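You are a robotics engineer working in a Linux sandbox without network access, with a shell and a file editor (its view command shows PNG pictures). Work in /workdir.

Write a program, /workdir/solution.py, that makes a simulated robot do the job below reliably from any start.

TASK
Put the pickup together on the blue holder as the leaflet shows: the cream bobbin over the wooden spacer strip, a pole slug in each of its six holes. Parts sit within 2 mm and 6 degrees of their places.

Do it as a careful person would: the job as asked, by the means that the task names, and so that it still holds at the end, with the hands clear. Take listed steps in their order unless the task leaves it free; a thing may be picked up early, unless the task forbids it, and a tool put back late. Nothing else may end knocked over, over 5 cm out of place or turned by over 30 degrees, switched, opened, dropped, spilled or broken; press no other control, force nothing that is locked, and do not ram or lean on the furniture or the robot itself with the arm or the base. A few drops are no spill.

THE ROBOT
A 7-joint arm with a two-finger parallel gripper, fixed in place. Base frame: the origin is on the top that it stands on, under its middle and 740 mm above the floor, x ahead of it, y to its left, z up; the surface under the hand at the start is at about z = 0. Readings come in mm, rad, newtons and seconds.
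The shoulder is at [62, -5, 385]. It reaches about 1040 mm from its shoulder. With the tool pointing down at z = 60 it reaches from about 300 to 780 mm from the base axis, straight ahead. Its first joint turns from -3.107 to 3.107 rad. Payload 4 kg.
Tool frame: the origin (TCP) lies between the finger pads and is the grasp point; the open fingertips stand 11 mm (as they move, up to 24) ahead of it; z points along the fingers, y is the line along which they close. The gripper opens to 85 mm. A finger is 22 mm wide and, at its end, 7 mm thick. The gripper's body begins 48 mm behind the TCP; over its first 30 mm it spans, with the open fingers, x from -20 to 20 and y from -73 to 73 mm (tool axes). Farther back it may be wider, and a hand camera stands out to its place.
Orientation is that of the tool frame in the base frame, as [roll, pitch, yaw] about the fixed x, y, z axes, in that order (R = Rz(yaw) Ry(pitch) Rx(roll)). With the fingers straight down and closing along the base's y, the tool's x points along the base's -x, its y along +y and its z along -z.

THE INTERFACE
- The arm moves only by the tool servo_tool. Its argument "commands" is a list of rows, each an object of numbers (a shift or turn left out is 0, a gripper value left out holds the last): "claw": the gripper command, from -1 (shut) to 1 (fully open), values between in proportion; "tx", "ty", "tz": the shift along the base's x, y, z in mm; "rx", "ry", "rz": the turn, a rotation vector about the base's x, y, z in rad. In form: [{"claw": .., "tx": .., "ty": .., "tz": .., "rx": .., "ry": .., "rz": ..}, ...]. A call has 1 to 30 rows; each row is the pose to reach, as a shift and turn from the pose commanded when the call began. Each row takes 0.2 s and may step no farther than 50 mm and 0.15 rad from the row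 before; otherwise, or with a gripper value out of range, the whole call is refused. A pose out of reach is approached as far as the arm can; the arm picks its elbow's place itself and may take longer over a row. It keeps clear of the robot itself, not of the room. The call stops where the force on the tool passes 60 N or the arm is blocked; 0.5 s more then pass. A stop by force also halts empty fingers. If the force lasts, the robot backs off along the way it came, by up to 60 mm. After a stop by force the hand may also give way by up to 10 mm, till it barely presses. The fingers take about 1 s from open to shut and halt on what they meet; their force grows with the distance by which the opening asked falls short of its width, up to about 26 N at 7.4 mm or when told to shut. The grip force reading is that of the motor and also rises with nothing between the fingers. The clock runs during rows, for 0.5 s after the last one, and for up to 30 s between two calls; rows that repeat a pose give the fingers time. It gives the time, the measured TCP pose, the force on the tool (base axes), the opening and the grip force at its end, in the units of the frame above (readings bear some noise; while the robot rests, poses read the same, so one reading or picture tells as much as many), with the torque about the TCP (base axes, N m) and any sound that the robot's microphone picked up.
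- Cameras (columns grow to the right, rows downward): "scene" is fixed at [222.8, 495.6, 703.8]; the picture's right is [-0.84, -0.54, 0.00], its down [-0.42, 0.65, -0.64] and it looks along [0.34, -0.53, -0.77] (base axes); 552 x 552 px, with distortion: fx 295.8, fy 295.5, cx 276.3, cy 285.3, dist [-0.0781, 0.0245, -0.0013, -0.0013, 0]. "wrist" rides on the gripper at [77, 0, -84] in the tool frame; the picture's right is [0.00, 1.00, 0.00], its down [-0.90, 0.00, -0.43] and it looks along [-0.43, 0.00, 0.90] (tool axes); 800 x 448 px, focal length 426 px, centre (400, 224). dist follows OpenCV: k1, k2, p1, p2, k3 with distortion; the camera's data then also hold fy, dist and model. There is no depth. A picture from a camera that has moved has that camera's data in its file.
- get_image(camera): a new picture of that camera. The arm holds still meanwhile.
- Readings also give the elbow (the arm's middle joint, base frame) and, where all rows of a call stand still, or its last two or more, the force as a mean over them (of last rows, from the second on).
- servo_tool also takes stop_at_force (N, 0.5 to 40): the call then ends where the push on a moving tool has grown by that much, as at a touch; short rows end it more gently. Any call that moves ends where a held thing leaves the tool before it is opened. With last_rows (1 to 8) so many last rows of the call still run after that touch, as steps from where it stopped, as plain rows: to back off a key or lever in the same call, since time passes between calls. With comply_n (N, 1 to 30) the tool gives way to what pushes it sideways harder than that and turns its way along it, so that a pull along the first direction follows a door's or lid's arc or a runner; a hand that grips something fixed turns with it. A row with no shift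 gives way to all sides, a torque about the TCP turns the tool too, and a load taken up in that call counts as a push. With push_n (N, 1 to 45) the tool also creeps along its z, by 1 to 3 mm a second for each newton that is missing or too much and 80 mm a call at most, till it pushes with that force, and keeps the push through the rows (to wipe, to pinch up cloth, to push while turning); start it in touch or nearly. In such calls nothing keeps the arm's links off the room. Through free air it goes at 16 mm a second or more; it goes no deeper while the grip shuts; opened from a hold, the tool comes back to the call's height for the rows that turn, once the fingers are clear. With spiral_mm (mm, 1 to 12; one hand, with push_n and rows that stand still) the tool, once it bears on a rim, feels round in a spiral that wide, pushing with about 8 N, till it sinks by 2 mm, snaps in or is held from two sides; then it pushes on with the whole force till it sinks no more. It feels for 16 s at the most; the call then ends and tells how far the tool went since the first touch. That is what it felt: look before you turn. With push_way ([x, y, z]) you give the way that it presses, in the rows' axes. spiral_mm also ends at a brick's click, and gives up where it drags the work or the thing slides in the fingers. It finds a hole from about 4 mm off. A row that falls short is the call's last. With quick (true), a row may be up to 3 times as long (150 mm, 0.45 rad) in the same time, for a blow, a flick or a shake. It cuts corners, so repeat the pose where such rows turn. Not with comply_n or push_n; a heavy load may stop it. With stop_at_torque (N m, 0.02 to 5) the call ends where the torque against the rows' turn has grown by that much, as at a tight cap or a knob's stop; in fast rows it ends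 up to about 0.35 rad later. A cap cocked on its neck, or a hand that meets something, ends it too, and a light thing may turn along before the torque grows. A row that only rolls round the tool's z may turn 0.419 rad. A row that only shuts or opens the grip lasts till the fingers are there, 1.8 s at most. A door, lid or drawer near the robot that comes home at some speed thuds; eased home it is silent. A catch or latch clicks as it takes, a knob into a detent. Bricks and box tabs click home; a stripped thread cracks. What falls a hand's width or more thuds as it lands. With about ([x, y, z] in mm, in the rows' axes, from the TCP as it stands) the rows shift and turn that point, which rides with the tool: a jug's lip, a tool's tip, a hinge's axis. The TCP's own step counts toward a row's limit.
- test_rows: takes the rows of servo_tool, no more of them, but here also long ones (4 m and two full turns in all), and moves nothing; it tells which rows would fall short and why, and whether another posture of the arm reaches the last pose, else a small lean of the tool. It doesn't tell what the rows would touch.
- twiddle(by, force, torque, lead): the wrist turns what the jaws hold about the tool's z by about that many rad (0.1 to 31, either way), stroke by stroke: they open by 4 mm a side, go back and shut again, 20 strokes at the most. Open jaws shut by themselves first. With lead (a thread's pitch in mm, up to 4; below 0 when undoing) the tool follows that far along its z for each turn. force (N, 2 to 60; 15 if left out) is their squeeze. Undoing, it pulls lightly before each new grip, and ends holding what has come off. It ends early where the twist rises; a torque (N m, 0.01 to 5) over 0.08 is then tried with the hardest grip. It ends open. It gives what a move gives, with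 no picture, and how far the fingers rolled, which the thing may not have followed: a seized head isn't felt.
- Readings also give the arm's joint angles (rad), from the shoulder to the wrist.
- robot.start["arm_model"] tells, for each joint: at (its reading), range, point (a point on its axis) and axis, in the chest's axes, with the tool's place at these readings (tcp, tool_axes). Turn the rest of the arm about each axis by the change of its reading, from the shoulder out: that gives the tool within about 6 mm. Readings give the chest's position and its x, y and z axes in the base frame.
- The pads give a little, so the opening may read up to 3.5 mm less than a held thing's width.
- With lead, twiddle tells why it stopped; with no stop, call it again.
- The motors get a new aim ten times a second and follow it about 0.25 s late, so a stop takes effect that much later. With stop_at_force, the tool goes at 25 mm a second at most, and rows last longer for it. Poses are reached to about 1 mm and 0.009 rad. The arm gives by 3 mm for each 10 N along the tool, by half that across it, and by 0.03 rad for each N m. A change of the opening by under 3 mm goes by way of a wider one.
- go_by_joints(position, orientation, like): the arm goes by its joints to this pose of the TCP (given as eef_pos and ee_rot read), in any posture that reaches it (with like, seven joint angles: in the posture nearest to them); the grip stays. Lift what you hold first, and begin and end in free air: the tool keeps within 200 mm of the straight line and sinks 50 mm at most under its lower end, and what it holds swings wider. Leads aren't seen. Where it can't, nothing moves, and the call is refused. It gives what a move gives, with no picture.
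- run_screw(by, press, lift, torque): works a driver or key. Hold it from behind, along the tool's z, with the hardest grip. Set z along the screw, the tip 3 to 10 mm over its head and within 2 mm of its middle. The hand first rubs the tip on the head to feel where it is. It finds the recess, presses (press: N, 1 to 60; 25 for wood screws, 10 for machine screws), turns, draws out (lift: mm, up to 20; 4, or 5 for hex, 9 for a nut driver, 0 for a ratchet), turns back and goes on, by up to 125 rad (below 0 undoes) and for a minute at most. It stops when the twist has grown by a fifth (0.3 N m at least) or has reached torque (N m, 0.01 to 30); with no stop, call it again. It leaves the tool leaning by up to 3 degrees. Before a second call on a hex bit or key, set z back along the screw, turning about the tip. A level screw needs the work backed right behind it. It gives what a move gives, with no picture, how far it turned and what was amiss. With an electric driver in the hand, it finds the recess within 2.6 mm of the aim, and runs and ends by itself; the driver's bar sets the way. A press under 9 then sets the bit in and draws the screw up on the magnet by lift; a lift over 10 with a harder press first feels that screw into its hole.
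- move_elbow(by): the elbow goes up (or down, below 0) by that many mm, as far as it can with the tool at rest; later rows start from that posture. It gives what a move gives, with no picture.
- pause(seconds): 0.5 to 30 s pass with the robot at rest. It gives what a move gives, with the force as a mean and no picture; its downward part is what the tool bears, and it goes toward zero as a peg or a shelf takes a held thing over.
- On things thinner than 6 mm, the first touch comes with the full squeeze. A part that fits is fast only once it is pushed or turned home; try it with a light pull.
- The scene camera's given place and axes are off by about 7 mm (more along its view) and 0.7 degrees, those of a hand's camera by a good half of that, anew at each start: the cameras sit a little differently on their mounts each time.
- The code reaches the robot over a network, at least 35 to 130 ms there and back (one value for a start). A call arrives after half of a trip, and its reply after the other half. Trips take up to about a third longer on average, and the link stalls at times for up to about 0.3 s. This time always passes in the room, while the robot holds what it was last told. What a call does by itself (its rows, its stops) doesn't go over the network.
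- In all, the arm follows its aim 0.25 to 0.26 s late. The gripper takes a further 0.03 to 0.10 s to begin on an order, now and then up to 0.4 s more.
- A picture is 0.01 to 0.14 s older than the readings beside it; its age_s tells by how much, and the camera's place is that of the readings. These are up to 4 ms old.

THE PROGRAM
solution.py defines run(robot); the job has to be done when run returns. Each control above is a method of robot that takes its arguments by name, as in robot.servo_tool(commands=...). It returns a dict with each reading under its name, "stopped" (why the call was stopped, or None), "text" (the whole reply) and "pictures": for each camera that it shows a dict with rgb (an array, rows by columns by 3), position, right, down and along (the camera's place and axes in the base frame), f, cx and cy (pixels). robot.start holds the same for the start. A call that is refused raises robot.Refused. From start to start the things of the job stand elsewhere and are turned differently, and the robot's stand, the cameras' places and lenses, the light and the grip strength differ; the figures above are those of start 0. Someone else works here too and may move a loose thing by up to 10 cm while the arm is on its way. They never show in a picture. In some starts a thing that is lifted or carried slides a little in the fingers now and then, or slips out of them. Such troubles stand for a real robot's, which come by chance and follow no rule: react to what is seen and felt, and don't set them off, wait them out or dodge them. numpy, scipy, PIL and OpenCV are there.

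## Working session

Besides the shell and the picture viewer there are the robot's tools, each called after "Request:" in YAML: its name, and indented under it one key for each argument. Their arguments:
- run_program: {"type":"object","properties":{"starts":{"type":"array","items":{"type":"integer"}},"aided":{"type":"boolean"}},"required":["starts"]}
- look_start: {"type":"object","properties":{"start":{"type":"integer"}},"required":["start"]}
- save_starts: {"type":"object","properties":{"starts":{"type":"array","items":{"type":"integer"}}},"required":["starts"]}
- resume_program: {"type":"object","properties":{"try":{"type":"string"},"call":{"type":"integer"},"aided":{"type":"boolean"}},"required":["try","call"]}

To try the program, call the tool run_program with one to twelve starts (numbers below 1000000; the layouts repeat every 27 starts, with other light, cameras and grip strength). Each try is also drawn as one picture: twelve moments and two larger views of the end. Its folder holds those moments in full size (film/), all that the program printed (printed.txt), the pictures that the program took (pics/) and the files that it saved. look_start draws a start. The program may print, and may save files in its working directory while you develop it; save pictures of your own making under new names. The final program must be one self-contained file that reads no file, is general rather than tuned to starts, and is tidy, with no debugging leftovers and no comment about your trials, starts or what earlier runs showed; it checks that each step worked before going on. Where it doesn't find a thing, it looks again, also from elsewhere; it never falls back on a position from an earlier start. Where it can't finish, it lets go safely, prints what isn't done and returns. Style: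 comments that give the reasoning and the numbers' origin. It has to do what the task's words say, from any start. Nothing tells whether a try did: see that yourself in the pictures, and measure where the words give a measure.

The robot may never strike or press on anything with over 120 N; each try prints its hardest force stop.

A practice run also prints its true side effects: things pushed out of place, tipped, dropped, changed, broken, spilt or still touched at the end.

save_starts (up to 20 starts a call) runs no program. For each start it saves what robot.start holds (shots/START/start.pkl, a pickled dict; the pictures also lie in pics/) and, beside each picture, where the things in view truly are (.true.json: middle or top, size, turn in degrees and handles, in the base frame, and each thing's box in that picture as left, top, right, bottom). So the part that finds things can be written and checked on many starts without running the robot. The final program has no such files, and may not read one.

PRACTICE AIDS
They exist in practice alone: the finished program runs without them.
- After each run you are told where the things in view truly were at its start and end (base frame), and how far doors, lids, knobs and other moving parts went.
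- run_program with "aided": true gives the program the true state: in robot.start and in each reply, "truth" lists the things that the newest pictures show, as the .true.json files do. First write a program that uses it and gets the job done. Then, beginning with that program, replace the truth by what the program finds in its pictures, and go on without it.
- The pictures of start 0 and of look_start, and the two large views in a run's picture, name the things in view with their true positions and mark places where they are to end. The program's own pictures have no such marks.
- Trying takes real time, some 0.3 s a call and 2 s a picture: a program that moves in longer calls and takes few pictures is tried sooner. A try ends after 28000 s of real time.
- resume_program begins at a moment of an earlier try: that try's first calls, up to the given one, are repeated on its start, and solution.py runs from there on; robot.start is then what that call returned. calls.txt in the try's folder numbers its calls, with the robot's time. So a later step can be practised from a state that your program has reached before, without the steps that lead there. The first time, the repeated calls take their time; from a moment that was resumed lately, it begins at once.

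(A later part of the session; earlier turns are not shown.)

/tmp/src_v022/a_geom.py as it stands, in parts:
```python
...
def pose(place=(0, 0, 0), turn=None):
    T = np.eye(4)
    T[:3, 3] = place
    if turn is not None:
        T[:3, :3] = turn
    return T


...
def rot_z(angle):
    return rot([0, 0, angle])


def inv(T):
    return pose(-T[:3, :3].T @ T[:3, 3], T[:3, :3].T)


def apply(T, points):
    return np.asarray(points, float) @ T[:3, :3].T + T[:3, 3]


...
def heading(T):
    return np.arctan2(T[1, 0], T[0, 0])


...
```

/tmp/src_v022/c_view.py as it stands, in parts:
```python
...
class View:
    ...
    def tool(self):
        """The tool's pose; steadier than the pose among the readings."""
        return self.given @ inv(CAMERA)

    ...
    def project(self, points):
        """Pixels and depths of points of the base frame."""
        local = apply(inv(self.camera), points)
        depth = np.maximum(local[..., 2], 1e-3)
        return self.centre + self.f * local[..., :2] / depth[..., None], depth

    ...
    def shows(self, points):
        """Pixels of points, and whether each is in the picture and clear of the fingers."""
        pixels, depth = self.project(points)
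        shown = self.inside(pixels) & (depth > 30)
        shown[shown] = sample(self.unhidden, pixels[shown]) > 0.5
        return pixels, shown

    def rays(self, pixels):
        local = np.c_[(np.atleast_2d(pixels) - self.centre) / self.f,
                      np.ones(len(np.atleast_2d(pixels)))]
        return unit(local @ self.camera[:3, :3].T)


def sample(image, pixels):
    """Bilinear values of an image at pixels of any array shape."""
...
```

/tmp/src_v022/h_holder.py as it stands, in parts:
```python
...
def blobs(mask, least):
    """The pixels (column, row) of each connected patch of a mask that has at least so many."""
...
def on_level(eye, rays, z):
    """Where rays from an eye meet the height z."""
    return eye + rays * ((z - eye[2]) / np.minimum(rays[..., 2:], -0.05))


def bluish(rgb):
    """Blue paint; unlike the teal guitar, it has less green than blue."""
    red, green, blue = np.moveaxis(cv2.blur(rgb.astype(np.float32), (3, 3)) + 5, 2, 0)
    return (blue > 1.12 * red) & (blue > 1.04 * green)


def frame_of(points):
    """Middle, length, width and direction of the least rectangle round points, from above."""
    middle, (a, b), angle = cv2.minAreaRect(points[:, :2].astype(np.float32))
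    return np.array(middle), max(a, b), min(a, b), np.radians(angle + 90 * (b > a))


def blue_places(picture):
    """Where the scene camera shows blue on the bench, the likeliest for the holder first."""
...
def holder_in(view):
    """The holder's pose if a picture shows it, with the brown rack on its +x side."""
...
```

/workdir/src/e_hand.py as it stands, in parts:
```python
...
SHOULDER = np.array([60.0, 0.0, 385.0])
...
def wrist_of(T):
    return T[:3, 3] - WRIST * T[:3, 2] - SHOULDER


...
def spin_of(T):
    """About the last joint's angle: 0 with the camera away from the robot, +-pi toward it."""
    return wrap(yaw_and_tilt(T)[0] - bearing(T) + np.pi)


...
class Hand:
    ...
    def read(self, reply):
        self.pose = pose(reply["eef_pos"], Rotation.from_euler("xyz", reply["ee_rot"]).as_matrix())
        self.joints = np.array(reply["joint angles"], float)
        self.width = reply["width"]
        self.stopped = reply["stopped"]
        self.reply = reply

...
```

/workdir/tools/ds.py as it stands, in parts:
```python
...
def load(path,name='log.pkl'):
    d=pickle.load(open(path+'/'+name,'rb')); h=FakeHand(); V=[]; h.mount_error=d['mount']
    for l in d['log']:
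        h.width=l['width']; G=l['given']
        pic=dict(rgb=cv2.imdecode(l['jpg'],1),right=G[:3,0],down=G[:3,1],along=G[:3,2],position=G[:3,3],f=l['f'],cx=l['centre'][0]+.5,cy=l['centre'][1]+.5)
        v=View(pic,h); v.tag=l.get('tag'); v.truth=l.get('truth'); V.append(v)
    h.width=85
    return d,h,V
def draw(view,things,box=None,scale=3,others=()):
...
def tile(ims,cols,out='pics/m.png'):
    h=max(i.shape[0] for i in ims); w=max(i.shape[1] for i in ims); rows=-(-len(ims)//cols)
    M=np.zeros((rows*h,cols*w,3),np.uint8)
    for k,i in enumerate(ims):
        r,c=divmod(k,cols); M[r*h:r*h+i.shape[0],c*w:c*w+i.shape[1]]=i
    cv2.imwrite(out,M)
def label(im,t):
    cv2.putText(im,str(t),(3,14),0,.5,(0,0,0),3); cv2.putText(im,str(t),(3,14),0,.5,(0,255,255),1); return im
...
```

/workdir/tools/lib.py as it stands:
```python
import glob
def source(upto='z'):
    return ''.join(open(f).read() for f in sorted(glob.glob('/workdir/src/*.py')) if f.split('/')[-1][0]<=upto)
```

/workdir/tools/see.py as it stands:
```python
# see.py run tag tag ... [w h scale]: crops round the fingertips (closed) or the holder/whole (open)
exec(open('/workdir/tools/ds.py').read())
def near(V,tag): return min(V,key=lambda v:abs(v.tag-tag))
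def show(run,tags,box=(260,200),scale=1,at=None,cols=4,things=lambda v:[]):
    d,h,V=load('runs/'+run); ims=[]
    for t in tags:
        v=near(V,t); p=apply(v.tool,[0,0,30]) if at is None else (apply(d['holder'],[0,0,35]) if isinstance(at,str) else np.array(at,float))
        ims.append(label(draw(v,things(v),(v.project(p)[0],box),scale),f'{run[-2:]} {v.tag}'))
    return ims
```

View /workdir/pics/m.png

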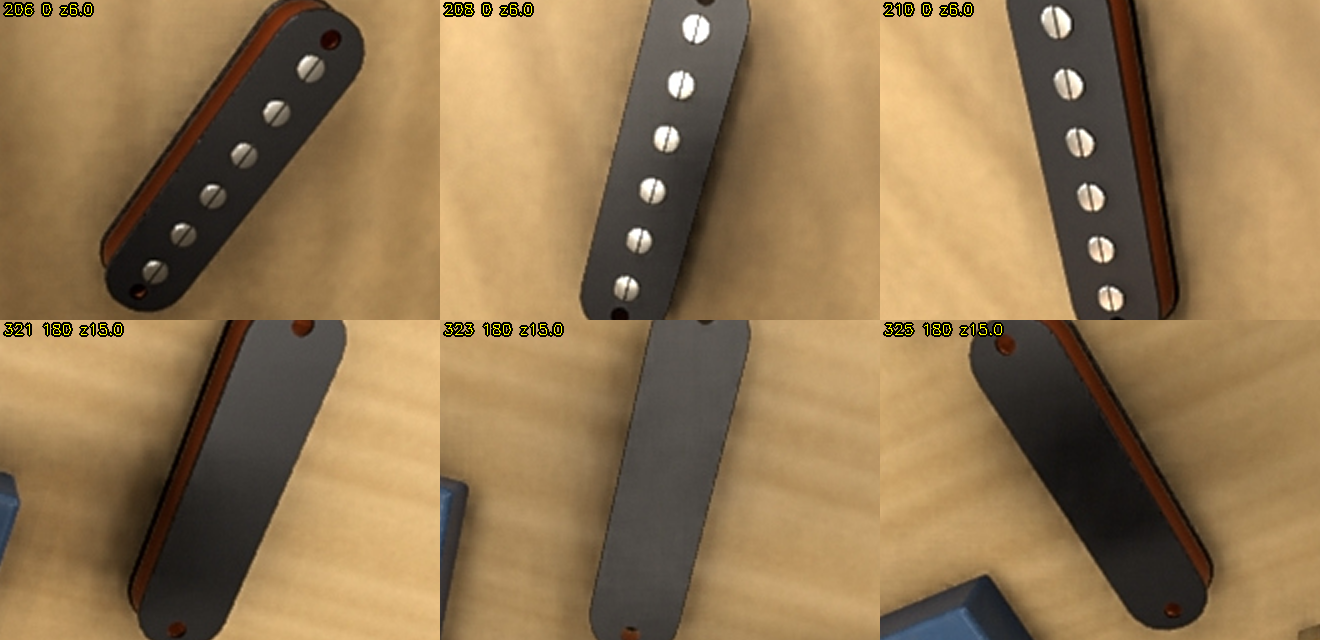

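```bash
cd /workdir; cat > /tmp/a.py <<'E'
exec(open('/workdir/tools/ds.py').read())
import json
ims=[]
for s in (2,12,1,4,9,17):
    st=pickle.load(open(f'shots/{s}/start.pkl','rb')); p=st['pictures']['scene']
    T=[t for t in json.load(open(f'shots/{s}/pics/000_scene.true.json')) if t['name']=='pickup parts board'] if isinstance(json.load(open(f'shots/{s}/pics/000_scene.true.json')),list) else [t for t in json.load(open(f'shots/{s}/pics/000_scene.true.json'))['things'] if t['name']=='pickup parts board']
    t=T[0]; H=pose([*t['centre'][:2],0],rot_z(np.radians(t['yaw'])))
    print(s,t['centre'],t['yaw'],'base in holder frame',apply(inv(H),[0,0,0]).round())
    xs=np.arange(-700,1000,4); ys=np.arange(800,-250,-4)
    X,Y=np.meshgrid(xs,ys); P=apply(H,np.dstack([X,Y,0*X]))
    R=np.array([p['right'],p['down'],p['along']]); L=(P-p['position'])@R.T
    K=np.array([[p['f'],0,p['cx']],[0,p.get('fy',p['f']),p['cy']],[0,0,1]])
    px,_=cv2.projectPoints(L.reshape(-1,3),np.zeros(3),np.zeros(3),K,np.array(p.get('dist',[0]*5),float))
    px=px.reshape(X.shape+(2,)).astype(np.float32); px[(L[...,2]<0.5*np.linalg.norm(L,axis=2))]=-5
    im=cv2.remap(np.ascontiguousarray(p['rgb'][...,::-1]),px,None,cv2.INTER_LINEAR)
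    for g in range(-600,1000,200): cv2.line(im,((g+700)//4,0),((g+700)//4,300),(255,255,255) if g==0 else (90,90,90),1)
    for g in range(-200,800,200): cv2.line(im,(0,(800-g)//4),(500,(800-g)//4),(255,255,255) if g==0 else (90,90,90),1)
    b=apply(inv(H),[0,0,0]); cv2.circle(im,(int((b[0]+700)/4),int((800-b[1])/4)),5,(0,0,255),-1)
    ims.append(label(cv2.resize(im,None,fx=1.4,fy=1.4),s))
tile(ims,2)
E
python3 /tmp/a.py; sed -n '/call 855/,$p' runs/024_start2/out.txt | cut -c1-170 | head -50
```

```text
== pole slug call 855 t 1004
  refit pole slug 0.53>0.50 moved [0.  0.5 0.2] lean 90.0 T:[ 0.1  1.1 -0.2] tilt 90
  plan cost 6.78 goal 0.0 w 4.8 open 13.8 tip [-7.4  0.  10.2] lift 6.8 lean 58
  sighted 0.33 [0.08 0.19 0.13] tool off [10.57 -0.64 -6.18]
  sighted 0.27 [0. 0. 0.] tool off [ 1.02  0.11 -0.46]
  grip 4.8 for 4.8
  in hand 0.22 [-0. -0.  0.] [-0. -0. -0.] | 0.00 [-0. -0.  0.] [-0. -0. -0.] T:[ 1.1 -0.8  0.4] tilt 176
  base 0.00 [0. 0. 0.] [ 0. -0. -0.]
pole slug: the cream bobbin isn't seen where it was
== pole slug call 883 t 1053
  refit pole slug 0.50>0.57 moved [-0.8 -0.1  1.2] lean 90.0 T:[ 0.2 -0.8 -0.2] tilt 90
  plan cost 7.79 goal 3 w 4.8 open 13.8 tip [-4.4  0.  10. ] lift 0.0 lean 35
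  sighted 0.52 [ 0.07  0.49 -0.05] tool off [-5.98 -0.82 -7.31]
  sighted 0.58 [-0.44  0.12  0.31] tool off [-0.69 -0.08 -0.9 ]
  grip 0.3 for 4.8
pole slug: the fingers didn't get it
== pole slug call 905 t 1084
  search 6 [(array([412., 371.,  11.]), np.float64(0.56))]
  refit pole slug 0.56>0.14 moved [ 0.7  1.6 -0.9] lean 90.0 T:[-210.   -57.9   -3.1] tilt 0
  search 6 [(array([521., 332.,  10.]), np.float64(0.52))]
  refit pole slug 0.52>0.42 moved [-0.9 -0.1 -0.2] lean 90.0 T:[ 1.1  0.6 -0.2] tilt 90
  plan cost 6.70 goal 0.0 w 4.8 open 13.8 tip [-7.4 -0.  10.2] lift 6.8 lean 58
  sighted 0.26 [0. 0. 0.] tool off [10.67  1.57 -6.24]
  sighted 0.31 [-0.02  0.4  -0.03] tool off [ 0.63 -0.69  0.16]
  grip 4.8 for 4.8
  in hand 0.18 [-0.01 -0.01  0.  ] [ 0.  0. -0.] | 0.00 [-0.01 -0.01  0.  ] [ 0.  0. -0.] T:[1.9 0.2 1.3] tilt 3
  base 0.00 [0. 0. 0.] [ 0. -0. -0.]
pole slug: the cream bobbin isn't seen where it was
== pole slug call 951 t 1150
  refit pole slug 0.42>0.50 moved [-0.7 -0.4  1.5] lean 90.0 T:[ 0.3  0.5 -0.2] tilt 90
  plan cost 7.91 goal 0.0 w 4.8 open 13.8 tip [-7.4 -0.  12.1] lift 8.0 lean 58
  sighted 0.66 [0.23 0.26 0.37] tool off [ 8.77 -1.89 -6.02]
  sighted 0.63 [ 0.07 -0.2   0.11] tool off [ 1.03  0.22 -0.64]
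  grip 5.0 for 4.8
  in hand 0.40 [-0.01 -0.05  0.  ] [ 0. -0. -0.] | 0.00 [-0.01 -0.05  0.  ] [ 0. -0. -0.] T:[ 1.7 -0.5  0.1] tilt 4
  base 0.00 [0. 0. 0.] [ 0. -0. -0.]
pole slug: the cream bobbin isn't seen where it was
== pole slug call 978 t 1192
  refit pole slug 0.50>0.39 moved [-0.4  1.1  0. ] lean 90.0 T:[ 0.1  0.8 -0.2] tilt 90
  plan cost 7.68 goal 0.0 w 4.8 open 13.8 tip [-7.4 -0.   8.4] lift 5.7 lean 58
  sighted 0.22 [0. 0. 0.] tool off [11.77  0.37 -5.37]
  sighted 0.20 [0. 0. 0.] tool off [ 0.41 -0.13 -0.14]
  grip 0.0 for 4.8
pole slug: the fingers didn't get it
== pole slug call 999 t 1216
  search 6 [(array([412., 424.,  11.]), np.float64(0.76))]
  refit pole slug 0.76>0.12 moved [0.2 1.2 0.4] lean 90.0 T:[ 53.3 -39.5  34.1] tilt 0
  search 6 [(array([201., 313.,   7.]), np.float64(0.7))]
  refit pole slug 0.70>0.63 moved [ 2.  -0.  -0.1] lean 0.0 T:[ 0.1 -0.3  0.3] tilt 0
  plan cost 3.40 goal 0.0 w 4.8 open 13.8 tip [-6.   0.   2.6] lift 6.7 lean 0Traceback (most recent call last):
  File "/tmp/a.py", line 7, in <module>
    t=T[0]; H=pose([*t['centre'][:2],0],rot_z(np.radians(t['yaw'])))
      ~^^^
IndexError: list index out of range
```

View /workdir/pics/m.png

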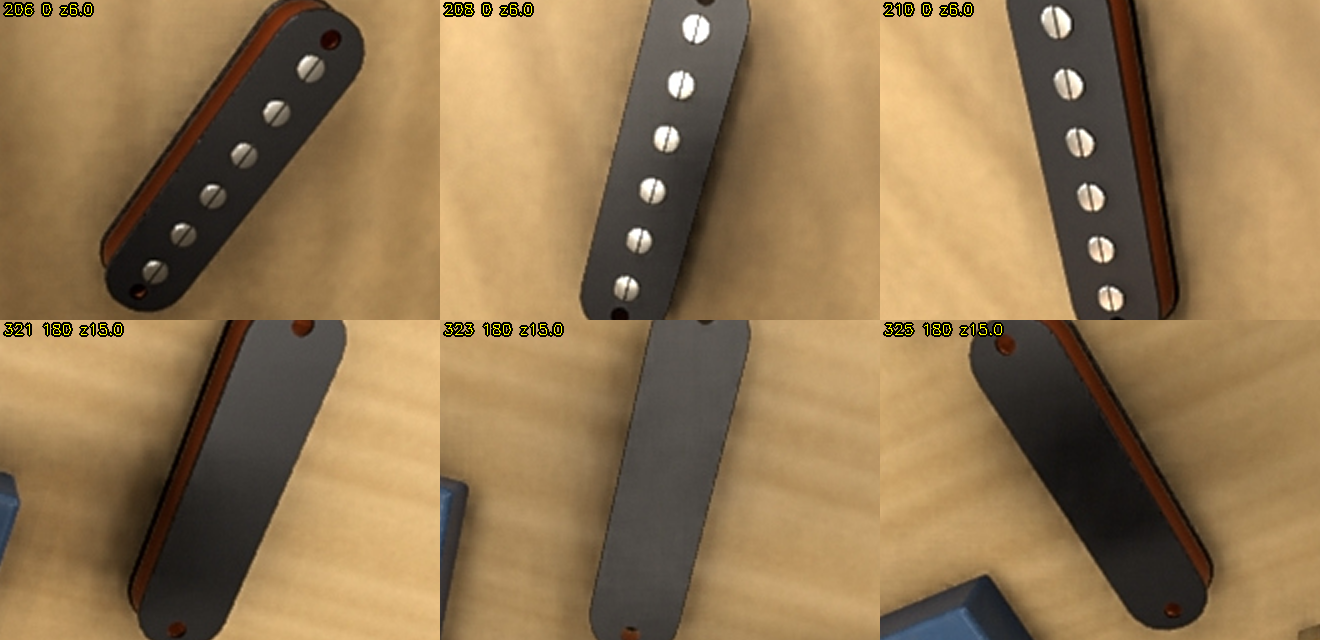

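```bash
cd /workdir; python3 - <<'E'
s=open('/tmp/a.py').read()
a=s.index("    T=[t for"); b=s.index("    t=T[0]")
s=s[:a]+"""    T=[]
    for f in glob.glob(f'shots/{s}/pics/*.true.json'):
        j=json.load(open(f)); T+=[t for t in (j if isinstance(j,list) else j['things']) if t['name'] in ('pickup parts board','pickup holder')]
"""+s[b:]
open('/tmp/a.py','w').write(s)
E
python3 /tmp/a.py
```

```text
Traceback (most recent call last):
  File "/tmp/a.py", line 9, in <module>
    t=T[0]; H=pose([*t['centre'][:2],0],rot_z(np.radians(t['yaw'])))
      ~^^^
IndexError: list index out of range
```

View /workdir/pics/m.png

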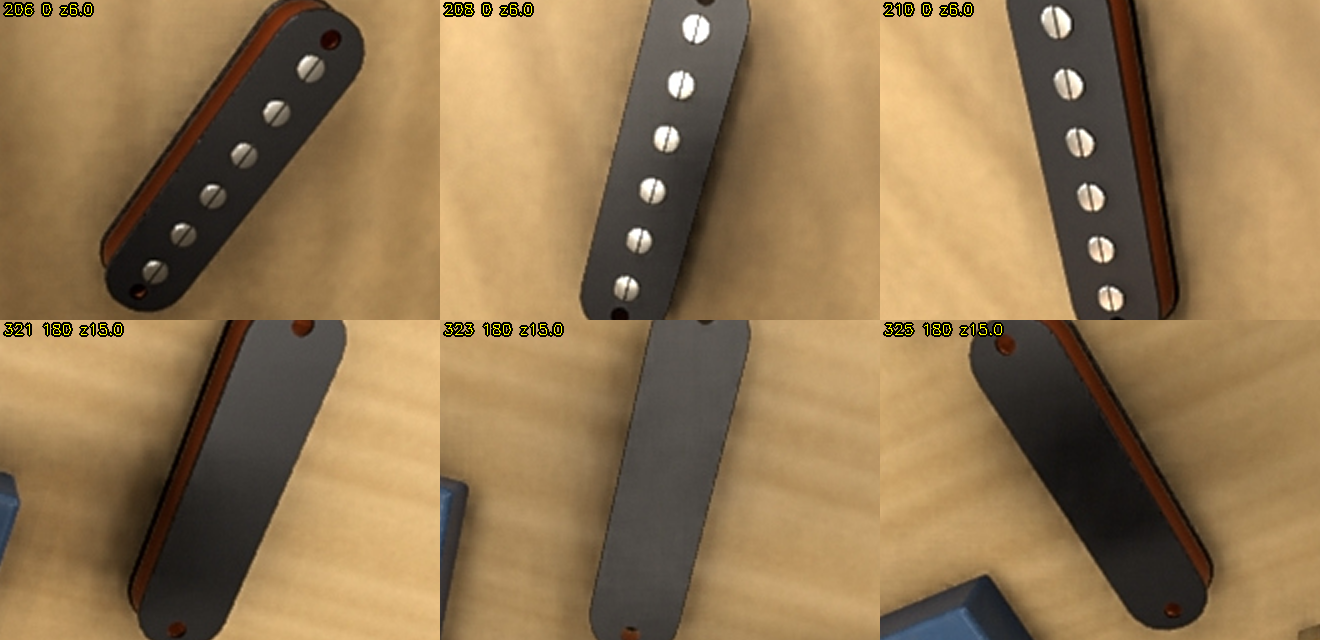

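```bash
cd /workdir; python3 - <<'E'
s=open('/tmp/a.py').read()
a=s.index("    T=[]"); b=s.index("    xs=np")
s=s[:a]+"""    H=pickle.load(open(f'runs/024_start{30 if s==3 else s}/log.pkl','rb'))['holder']; H[2,3]=0
    print(s,H[:2,3],np.degrees(heading(H)),'base in holder frame',apply(inv(H),[0,0,0]).round())
"""+s[b:]
s=s.replace('(2,12,1,4,9,17)','(2,12,1,21,0,3)')
open('/tmp/a.py','w').write(s)
E
python3 /tmp/a.py
```

```text
2 [469.7  395.15] -179.95015803768987 base in holder frame [470. 395.  -0.]
12 [470.3  394.55] -179.92298116568014 base in holder frame [471. 394.  -0.]
1 [470.08 395.19] 179.91769422392326 base in holder frame [470. 396.   0.]
21 [612.22 -52.82] 135.0628370912946 base in holder frame [471. 395.  -0.]
0 [611.55 -52.89] 134.9666029908125 base in holder frame [470. 395.  -0.]
3 [519.78 395.41] -179.97286656235894 base in holder frame [520. 395.  -0.]
```

View /workdir/pics/m.png

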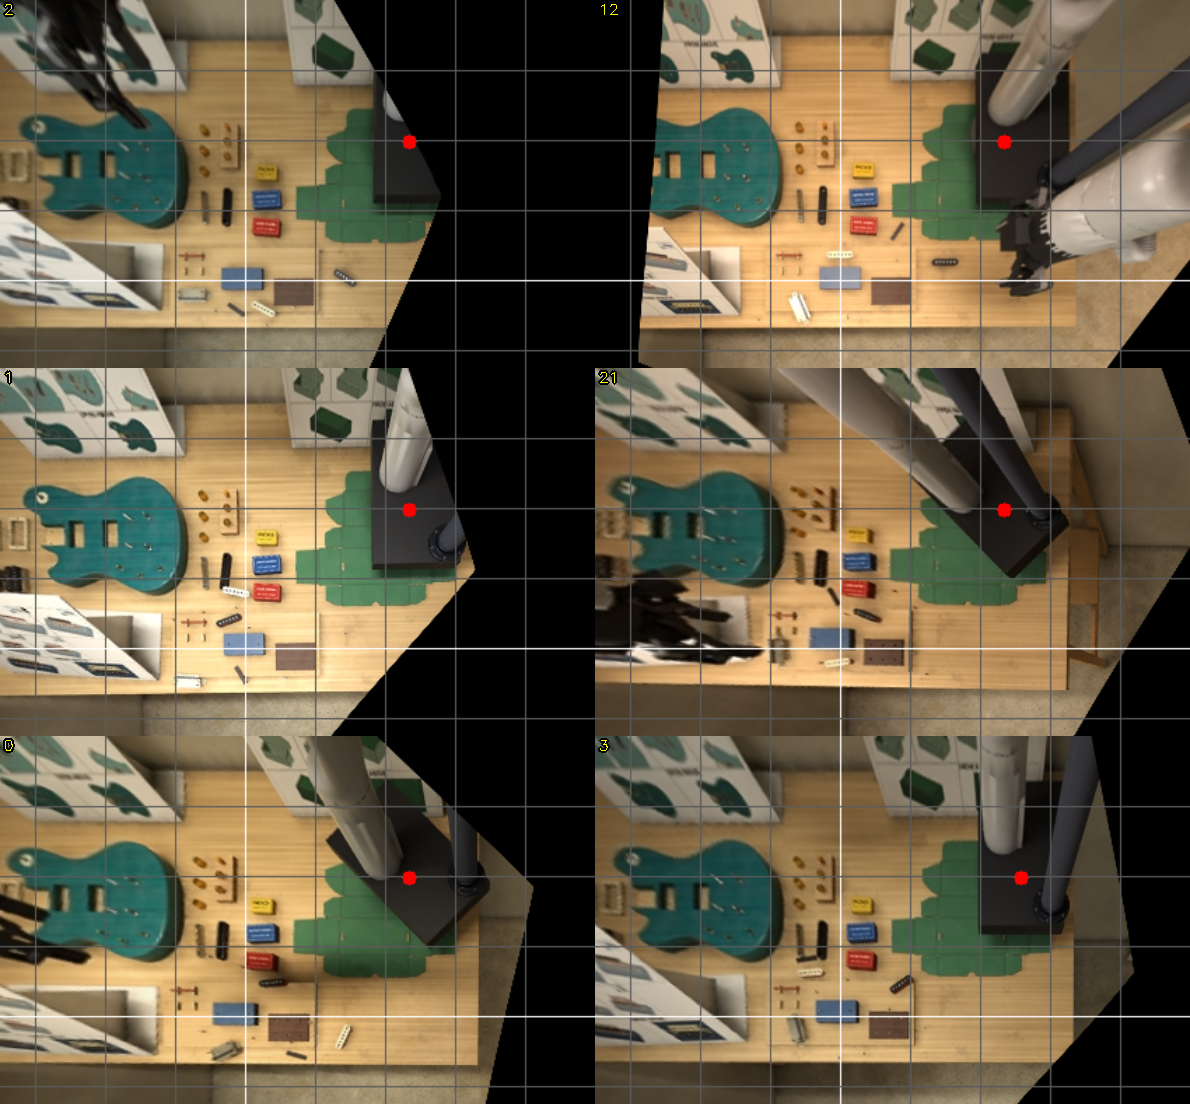

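```bash
cd /workdir; ls runs/024_start2/film runs/024_start2/pics | head -30; grep -c . runs/024_start2/calls.txt; grep -n "go_by_joints" runs/024_start*/calls.txt | cut -c1-80 | awk '{printf "%s %s; ",$1,$2}'
```

```text
runs/024_start2/film:
00_0s.png
01_38s.png
02_111s.png
03_158s.png
04_218s.png
05_320s.png
06_491s.png
07_676s.png
08_835s.png
09_975s.png
10_1203s.png
11_1344s.png

runs/024_start2/pics:
000_scene.json
000_scene.png
000_wrist.json
000_wrist.png
002_wrist.json
002_wrist.png
005_wrist.json
005_wrist.png
007_wrist.json
007_wrist.png
009_wrist.json
009_wrist.png
012_wrist.json
012_wrist.png
014_wrist.json
1092
runs/024_start1/calls.txt:260:260 495.6; runs/024_start1/calls.txt:404:404 667.1; runs/024_start1/calls.txt:457:457 714.4; runs/024_start1/calls.txt:896:896 1208.3; runs/024_start1/calls.txt:1050:1050 1423.8; runs/024_start12/calls.txt:29:29 43.5; runs/024_start2/calls.txt:845:845 991.3; runs/024_start2/calls.txt:848:848 997.7; runs/024_start21/calls.txt:693:693 713.5; runs/024_start30/calls.txt:46:46 57.3; 
```

View /workdir/runs/024_start2/film.png

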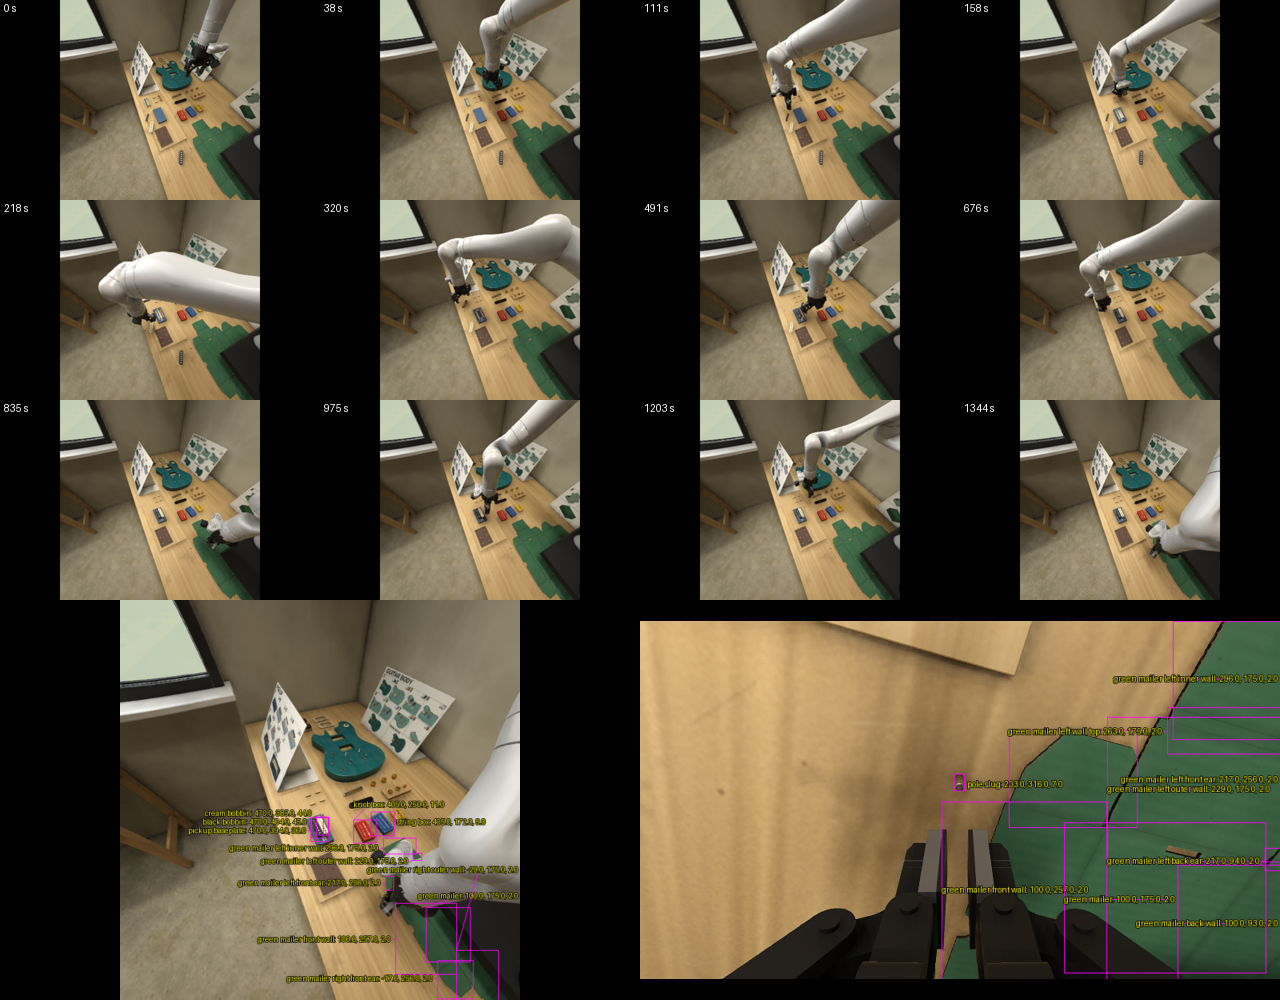

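```bash
cd /workdir; cat > /tmp/a.py <<'E'
exec(open('/workdir/tools/see.py').read())
d,h,V=load('runs/024_start2'); H=d['holder']
for v in V:
    if 685<=v.tag<=735: print(v.tag,apply(inv(H),v.tool[:3,3]).round(), 'wrist',apply(inv(H),wrist_of(v.tool)+SHOULDER).round(),round(spin_of(v.tool),2),round(np.linalg.norm(wrist_of(v.tool))))
E
python3 /tmp/a.py; sed -n 690,730p runs/024_start2/calls.txt | awk '{printf "%s:%s:%s ",$1,$2,substr($4,1,3)}'; cat runs/024_start2/pics/700_wrist.json 2>/dev/null| head -c 600; python3 -c "
import pickle;d=pickle.load(open('shots/2/start.pkl','rb'));print({k:v for k,v in d.items() if k not in('pictures','text')})" | cut -c1-2500
```

```text
685 [ 7. 10. 70.] wrist [  7.  12. 379.] -0.79 556
688 [ 7. 10. 75.] wrist [  7.  12. 385.] -0.79 556
696 [294. 105.  65.] wrist [314.  32. 366.] 0.44 375
698 [273. 121.  60.] wrist [272. 120. 370.] 0.34 308
700 [205. 153.  66.] wrist [204. 152. 376.] 0.28 318
702 [336. 149. 138.] wrist [370. 135. 445.] -0.97 271
704 [267. 144. 137.] wrist [301. 131. 445.] -0.73 294
706 [238.  80. 136.] wrist [273.  68. 443.] -0.73 361
708 [278.  22. 137.] wrist [313.  11. 444.] -0.88 402
710 [350.  31. 136.] wrist [385.  20. 444.] -1.06 382
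712 [377.  95. 138.] wrist [413.  85. 445.] -1.13 318
714 [319.  55.  69.] wrist [319.  53. 379.] -0.56 353
716 [303. 115.  79.] wrist [330. 142. 386.] -0.51 265
718 [276. 171.  68.] wrist [276. 169. 378.] -0.59 263
722 [267.  86.  35.] wrist [268.  87. 345.] -0.1 341
724 [271.  87.  34.] wrist [271.  88. 344.] -0.1 339
727 [271.  87.  19.] wrist [272.  88. 328.] -0.11 340
731 [14. 11. 72.] wrist [ 16.  11. 381.] -0.79 550
690:799.6:ser 691:800.9:ser 692:802.3:ser 693:803.2:ser 694:804.9:ser 695:807.0:ser 696:807.0:get 697:808.5:ser 698:808.6:get 699:810.1:ser 700:810.1:get 701:812.3:ser 702:812.3:get 703:814.1:ser 704:814.1:get 705:815.3:ser 706:815.4:get 707:817.1:ser 708:817.2:get 709:818.9:ser 710:819.0:get 711:820.0:ser 712:820.0:get 713:825.5:ser 714:825.6:get 715:826.6:ser 716:826.7:get 717:827.9:ser 718:828.0:get 719:833.3:ser 720:835.1:ser 721:837.2:ser 722:837.3:get 723:838.3:ser 724:838.4:get 725:839.1:ser 726:841.3:ser 727:841.4:get 728:842.6:ser 729:843.7:ser 730:846.6:ser {"position": [236.2, 373.3, 113.5], "right": [0.867, -0.4983, -0.003], "down": [-0.4488, -0.7834, 0.4299], "along": [-0.2166, -0.3713, -0.9029], "f": 426.4, "cx": 400.0, "cy": 224.0, "age_s": 0.127}{'stopped': None, 'clock': 0.0, 'eef_pos': [503.0, 169.5, 269.9], 'ee_rot': [3.141, 0.0, 3.141], 'wrist_force': [0.3, 0.4, -0.1], 'ft_torque': [-0.02, -0.02, -0.01], 'width': 85.1, 'gripper_force': 0.1, 'joint angles': [-0.045, 0.618, -0.653, 1.602, 0.414, 1.063, 2.419], 'elbow': [303.0, -18.3, 728.1], 'chest position': [0.2, 0.0, 384.8], 'chest axes': [[1.0, 0.0, 0.0], [0.0, 1.0, 0.0], [0.0, 0.0, 1.0]], 'arm_model': {'at': [-0.0452, 0.61767, -0.65293, 1.60291, 0.41417, 1.06325, 2.41885], 'range': [[-3.05433, 3.05433], [-2.19911, 2.19911], [-3.05433, 3.05433], [0.03491, 2.53073], [-3.05433, 3.05433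], [-2.04204, 2.04204], [-3.05433, 3.05433]], 'point': [[60.0, 0.0, -128.3], [59.8, -5.4, 0.0], [181.2, -17.2, 171.6], [299.9, -17.5, 345.3], [433.6, 108.2, 246.3], [503.0, 169.5, 194.8], [502.9, 169.7, 27.3]], 'axis': [[0.0, 0.0, 1.0], [0.0452, 0.999, 0.0], [-0.5785, 0.0261, -0.8153], [-0.4589, 0.8159, 0.3518], [-0.6555, -0.5781, 0.4859], [-0.6615, 0.75, 0.0], [-0.0001, -0.0001, 1.0]], 'slides': [False, False, False, False, False, False, False], 'tcp': [502.9, 169.7, -114.7], 'tool_axes': [[-1.0, 0.0, -0.0001], [0.0, 1.0, 0.0001], [0.0001, 0.0001, -1.0]]}}
```

```bash
cd /workdir; cat > /tmp/a.py <<'E'
exec(open('/workdir/tools/see.py').read())
ims=[label(cv2.resize(cv2.imread(f'runs/024_start2/film/{n}.png')[100:480,252:],None,fx=1,fy=1),n) for n in ('07_676s','08_835s','09_975s','10_1203s')]
tile(ims,4)
d,h,V=load('runs/024_start2'); H=d['holder']
for v in V:
    w=apply(inv(H),wrist_of(v.tool)+SHOULDER); t=apply(inv(H),v.tool[:3,3])
    if 575<=v.tag<=835 and (max(w[1],t[1])>180): print(v.tag,t.round(), 'wrist',w.round(),round(spin_of(v.tool),2),round(np.linalg.norm(wrist_of(v.tool))))
L=[l.split() for l in open('runs/024_start2/calls.txt')]
print([(b[0],round(float(b[1])-float(a[1]),1)) for a,b in zip(L,L[1:]) if 575<int(b[0])<850 and float(b[1])-float(a[1])>4.6])
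E
python3 /tmp/a.py
```

```text
760 [241. 181. 138.] wrist [240. 182. 448.] 0.93 281
[('593', 5.5), ('599', 7.6), ('713', 5.5), ('719', 5.3), ('744', 5.9), ('771', 6.6), ('802', 7.1), ('808', 7.1)]
```

View /workdir/pics/m.png

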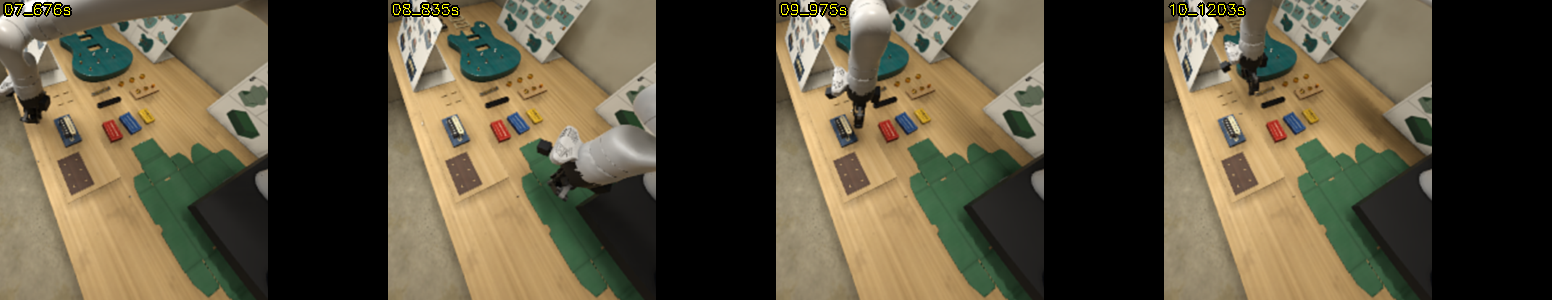

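```bash
cd /workdir; cat > /tmp/a.py <<'E'
exec(open('/workdir/tools/see.py').read())
d,h,V=load('runs/024_start12'); H=d['holder']
for v in V[:16]:
    w=apply(inv(H),wrist_of(v.tool)+SHOULDER); t=apply(inv(H),v.tool[:3,3])
    print(v.tag,t.round(), 'wrist',w.round(),round(spin_of(v.tool),2),round(np.linalg.norm(wrist_of(v.tool))),round(v.width))
st=pickle.load(open('shots/12/start.pkl','rb')); print(st['eef_pos'],st['joint angles'],apply(inv(H),st['eef_pos']))
print(blue_places(st['pictures']['scene']))
tile([label(cv2.resize(v.rgb[...,::-1],None,fx=.5,fy=.5),v.tag) for v in V[:9]],3)
E
python3 /tmp/a.py
```

```text
2 [ 79. 194. 346.] wrist [ 64. 229. 654.] 1.51 474 85
4 [ 40. 203. 345.] wrist [ 66. 226. 652.] 0.3 472 85
6 [-80. 361. 327.] wrist [-78. 400. 634.] 1.51 552 85
8 [-114.  384.  324.] wrist [-80. 394. 632.] 0.3 553 85
10 [  4. 100. 326.] wrist [-13. 133. 633.] 1.51 560 85
12 [-35. 103. 327.] wrist [-10. 132. 634.] 0.29 559 85
16 [-17. 606. 322.] wrist [ 19. 611. 630.] 1.44 515 85
31 [204. -87. 326.] wrist [172. -68. 633.] 1.5 580 77
33 [-32. -50. 229.] wrist [-23.  66. 516.] 2.4 561 77
35 [  4.  54. 103.] wrist [-107.   76.  391.] 1.6 608 77
37 [-58.  -6. 116.] wrist [-25. -73. 416.] 0.74 640 77
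39 [ 27. -45. 231.] wrist [ -2.  64. 519.] -0.42 548 77
41 [ 48.   6. 100.] wrist [  64. -108.  388.] -1.61 610 77
43 [-22.   7. 111.] wrist [ 32.  61. 411.] -2.27 506 77
47 [ 1. -0. 40.] wrist [  2.   0. 350.] -2.34 568 0
52 [-177.  158.  142.] wrist [-102.  178.  442.] -0.52 560 85
[163.1, 395.9, 271.4] [1.192, 0.4, -0.164, 1.834, 0.08, 0.913, 1.749] [307.2   -1.76 262.65]
[array([404.53, 167.7 ,  20.  ])]
```

View /workdir/pics/m.png

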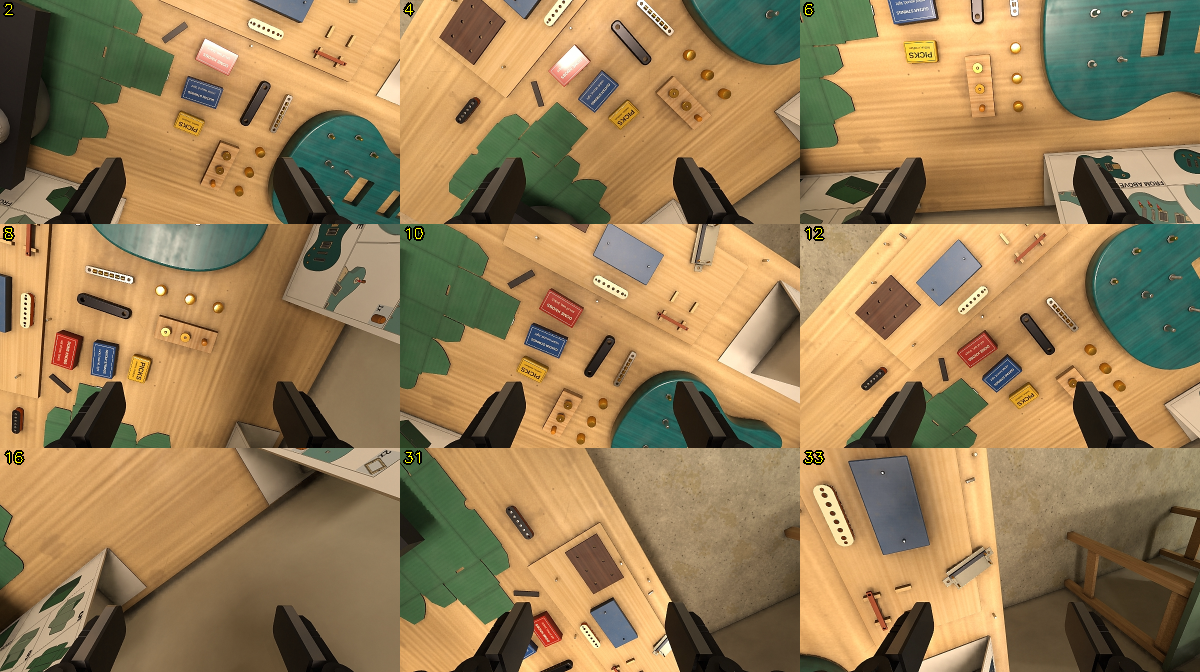

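```bash
cd /workdir; cat > /tmp/a.py <<'E'
exec(open('/workdir/tools/see.py').read())
import json
d,h,V=load('runs/024_start12'); H=d['holder']
for v in V[4:9]:
    px,ok=v.shows(apply(H,[(x,y,16) for x in (-45,-20,20,45) for y in (-20,20)]))
    if ok.any():
        c=sample(v.rgb.astype(np.float32),px[ok])+5; print(v.tag,c.mean(0),'b/r',(c[:,2]/c[:,0]).min(),'b/g',(c[:,2]/c[:,1]).min(), holder_in(v) is not None,[np.round(frame_of(on_level(v.eye,v.rays(p),20))[1:3]) for p in blobs(bluish(v.rgb),600)])
for s in range(27):
    st=pickle.load(open(f'shots/{s}/start.pkl','rb')); p=st['pictures']['scene']
    j=json.load(open(f'shots/{s}/pics/000_scene.true.json')); j=j if isinstance(j,list) else j['things']
    T=[t for t in j if t['name']=='pickup holder']
    if not T: print(s,'hidden',np.round(st['eef_pos']),[q.round() for q in blue_places(p)]); continue
    t=T[0]; l,tp,r,b=t['box']; c=p['rgb'][(tp+b)//2-2:(tp+b)//2+3,(l+r)//2-2:(l+r)//2+3].reshape(-1,3).mean(0)+5
    Hs=pose(t['centre'],rot_z(np.radians(t['yaw'])))
    print(s,t['centre'][:2],t['yaw'],'start',apply(inv(Hs),st['eef_pos']).round(),c.round(),round(c[2]/c[0],2),round(c[2]/c[1],2),[round(np.linalg.norm((q-t['centre'])[:2])) for q in blue_places(p)])
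E
python3 /tmp/a.py
```

```text
10 [153.45 154.02 162.57] b/r 1.024978 b/g 1.0370406 False [array([76., 46.])]
12 [142.5  148.06 161.03] b/r 1.0608047 b/g 1.0480593 False [array([74., 57.]), array([77., 46.])]
31 [107.52 122.04 140.35] b/r 1.2200369 b/g 1.1145053 True [array([110.,  58.])]
33 [ 97.75 101.18 108.73] b/r 1.0487508 b/g 1.038624 False [array([70., 59.])]
0 [612.0, -53.0] 135.0 start [ 23.  68. 299.] [ 93. 115. 135.] 1.45 1.17 [11, 236]
1 hidden [469. -44. 352.] [array([469., 385.,  20.]), array([405., 165.,  20.])]
2 hidden [503. 170. 270.] [array([470., 394.,  20.]), array([405., 178.,  20.])]
3 hidden [482.   1. 314.] [array([517., 388.,  20.]), array([449., 170.,  20.])]
4 [470.0, 89.0] 135.0 start [ 271. -149.  296.] [ 84. 112. 139.] 1.64 1.24 [11, 231]
5 [470.0, 395.0] -180.0 start [ 95. 103. 282.] [ 98. 124. 151.] 1.54 1.22 [5, 220]
6 hidden [170. 451. 306.] [array([470., 397.,  20.]), array([408., 184.,  20.])]
7 hidden [488. 198. 290.] [array([471., 382.,  20.]), array([407., 165.,  20.])]
8 [470.0, 395.0] 180.0 start [115.  35. 268.] [ 66.  88. 108.] 1.65 1.23 [17, 219]
9 hidden [ 382. -296.  318.] [array([617., -48.,  20.]), array([ 415., -153.,   20.])]
10 [520.0, 395.0] -180.0 start [ 36. 148. 337.] [ 91. 114. 138.] 1.52 1.21 [13, 238]
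11 hidden [544.   4. 266.] [array([467., 393.,  20.]), array([398., 174.,  20.])]
12 hidden [163. 396. 271.] [array([405., 168.,  20.])]
13 hidden [328. 271. 356.] [array([486., 388.,  20.]), array([417., 171.,  20.])]
14 [612.0, -53.0] 135.0 start [180. -57. 245.] [130. 147. 172.] 1.32 1.17 [7, 219]
15 hidden [ 28. 422. 327.] [array([484., 390.,  20.]), array([418., 172.,  20.])]
16 hidden [511.  47. 275.] [array([523., 398.,  20.]), array([458., 182.,  20.])]
17 [612.0, -53.0] 135.0 start [171. -65. 251.] [ 96. 118. 143.] 1.49 1.21 [7, 225]
18 hidden [ 422. -323.  271.] [array([626., -52.,  20.]), array([ 423., -156.,   20.])]
19 [470.0, 395.0] -180.0 start [-14. 147. 289.] [ 88. 119. 147.] 1.68 1.24 [3, 223]
20 hidden [ 65. 414. 352.] [array([473., 388.,  20.]), array([408., 176.,  20.])]
21 [612.0, -53.0] 135.0 start [116. -27. 230.] [ 89. 106. 127.] 1.43 1.2 [27, 249]
22 [470.0, 395.0] 180.0 start [ 85.  11. 308.] [ 96. 107. 127.] 1.32 1.19 [14, 218]
23 hidden [ 431. -286.  315.] [array([634., -56.,  20.]), array([ 428., -164.,   20.])]
24 hidden [ 63. 462. 260.] [array([513., 404.,  20.]), array([447., 193.,  20.]), array([824., 185.,  20.]), array([748.,  45.,  20.]), array([822.,  33.,  20.]), array([809.,  -1.,  20.]), array([781.,  11.,  20.]), array([790., 103.,  20.]), array([757.,   5.,  20.]), array([808.,  89.,  20.]), array([742.,  18.,  20.]), array([725.,  -1.,  20.]), array([794.,  45.,  20.]), array([756., 209.,  20.]), array([816., 228.,  20.]), array([811., 148.,  20.])]
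25 hidden [265. 350. 301.] [array([454., 407.,  20.]), array([388., 196.,  20.])]
26 [612.0, -53.0] 135.0 start [ 31.  75. 284.] [ 74.  97. 119.] 1.61 1.23 [13, 221]
```

```bash
cd /workdir; cat > /tmp/a.py <<'E'
exec(open('/workdir/tools/see.py').read())
ims=[]
for run,rng in (('024_start2',[(868,882),(935,950),(965,977),(620,626)]),('024_start21',[(0,2000)])):
  d,h,V=load('runs/'+run)
  for lo,hi in rng:
    L=[v for v in V if lo<=v.tag<=hi and 3<v.width<6 and (run[-1]=='2' or v.tool[2,2]>-0.95)]
    for v in L[:(2 if run[-1]=='2' else 7)]:
        t=min([t for t in v.truth if t['name']=='pole slug'],key=lambda t:np.linalg.norm(t['centre']-v.tool[:3,3]))
        ims.append(label(draw(v,[],(v.project(np.array(t['centre']))[0],(80,80)),3),f"{v.tag} lean {np.degrees(np.arccos(-v.tool[2,2])):.0f} {apply(inv(v.tool),t['centre']).round()}"))
tile(ims,5)
E
python3 /tmp/a.py;  grep -n "pole slug" -A0 runs/024_start21/out.txt | grep -v "==\|refit" | head -30; grep -B1 -A7 "lean [345]" runs/024_start21/out.txt | grep -v "refit\|base" | cut -c1-160 | head -60
```

```text
1:[('baseplate', 0.67), ('black bobbin', 0.74), ('cream bobbin', 0.78), ('spacer strip', 0.78), ('magnet', 0.78), ('pole slug', 0.73), ('pole slug', 0.71), ('pole slug', 0.69), ('pole slug', 0.67), ('pole slug', 0.62), ('pole slug', 0.54)]
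--
--
131:pole slug: the fingers didn't get it
--
--
--
--
--
--
--
--
--
--
--
206:pole slug: the cream bobbin isn't seen where it was
--
217:pole slug: the cream bobbin isn't seen where it was
--
--
--
240:pole slug: it isn't under the fingers
--
--
--
--
--
--
--
--
== magnet call 132 t 173
  plan cost 1.75 goal 0.0 w 12.0 open 21.0 tip [ 0. -0.  2.] lift 2.7 lean 4
  sighted 0.76 [-0.06 -0.1  -0.01] tool off [ -0.6   -0.33 -11.35]
  sighted 0.65 [0.18 0.07 0.01] tool off [-0.82  0.06  0.14]
  grip 0.1 for 12.0
magnet: the fingers didn't get it
== magnet call 152 t 194
  search 6 [(array([ 534., -153.,    2.]), np.float64(0.8))]
  plan cost 1.91 goal 0.0 w 12.0 open 21.0 tip [ 0.  -0.   2.4] lift 2.2 lean 4
  sighted 0.74 [-0.24  0.18  0.01] tool off [ 0.69 -0.23 -8.37]
  sighted 0.65 [ 0.12 -0.13 -0.01] tool off [-0.02 -0.25  1.06]
  grip 0.0 for 12.0
magnet: the fingers didn't get it
== magnet call 185 t 225
  search 6 [(array([ 531., -152.,    3.]), np.float64(0.85))]
--
  search 6 [(array([ 528., -152.,    2.]), np.float64(0.85))]
  plan cost 2.65 goal 0.0 w 12.0 open 21.0 tip [16.   0.   2.4] lift 2.2 lean 6
  sighted 0.76 [-0.2  -0.5   0.05] tool off [ 0.9  -0.61 -9.97]
  sighted 0.76 [-0.05  0.12 -0.01] tool off [ 0.07  0.61 -0.1 ]
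  grip 0.0 for 12.0
magnet: the fingers didn't get it
== magnet call 284 t 320
  search 6 [(array([ 530., -152.,    2.]), np.float64(0.87))]
```

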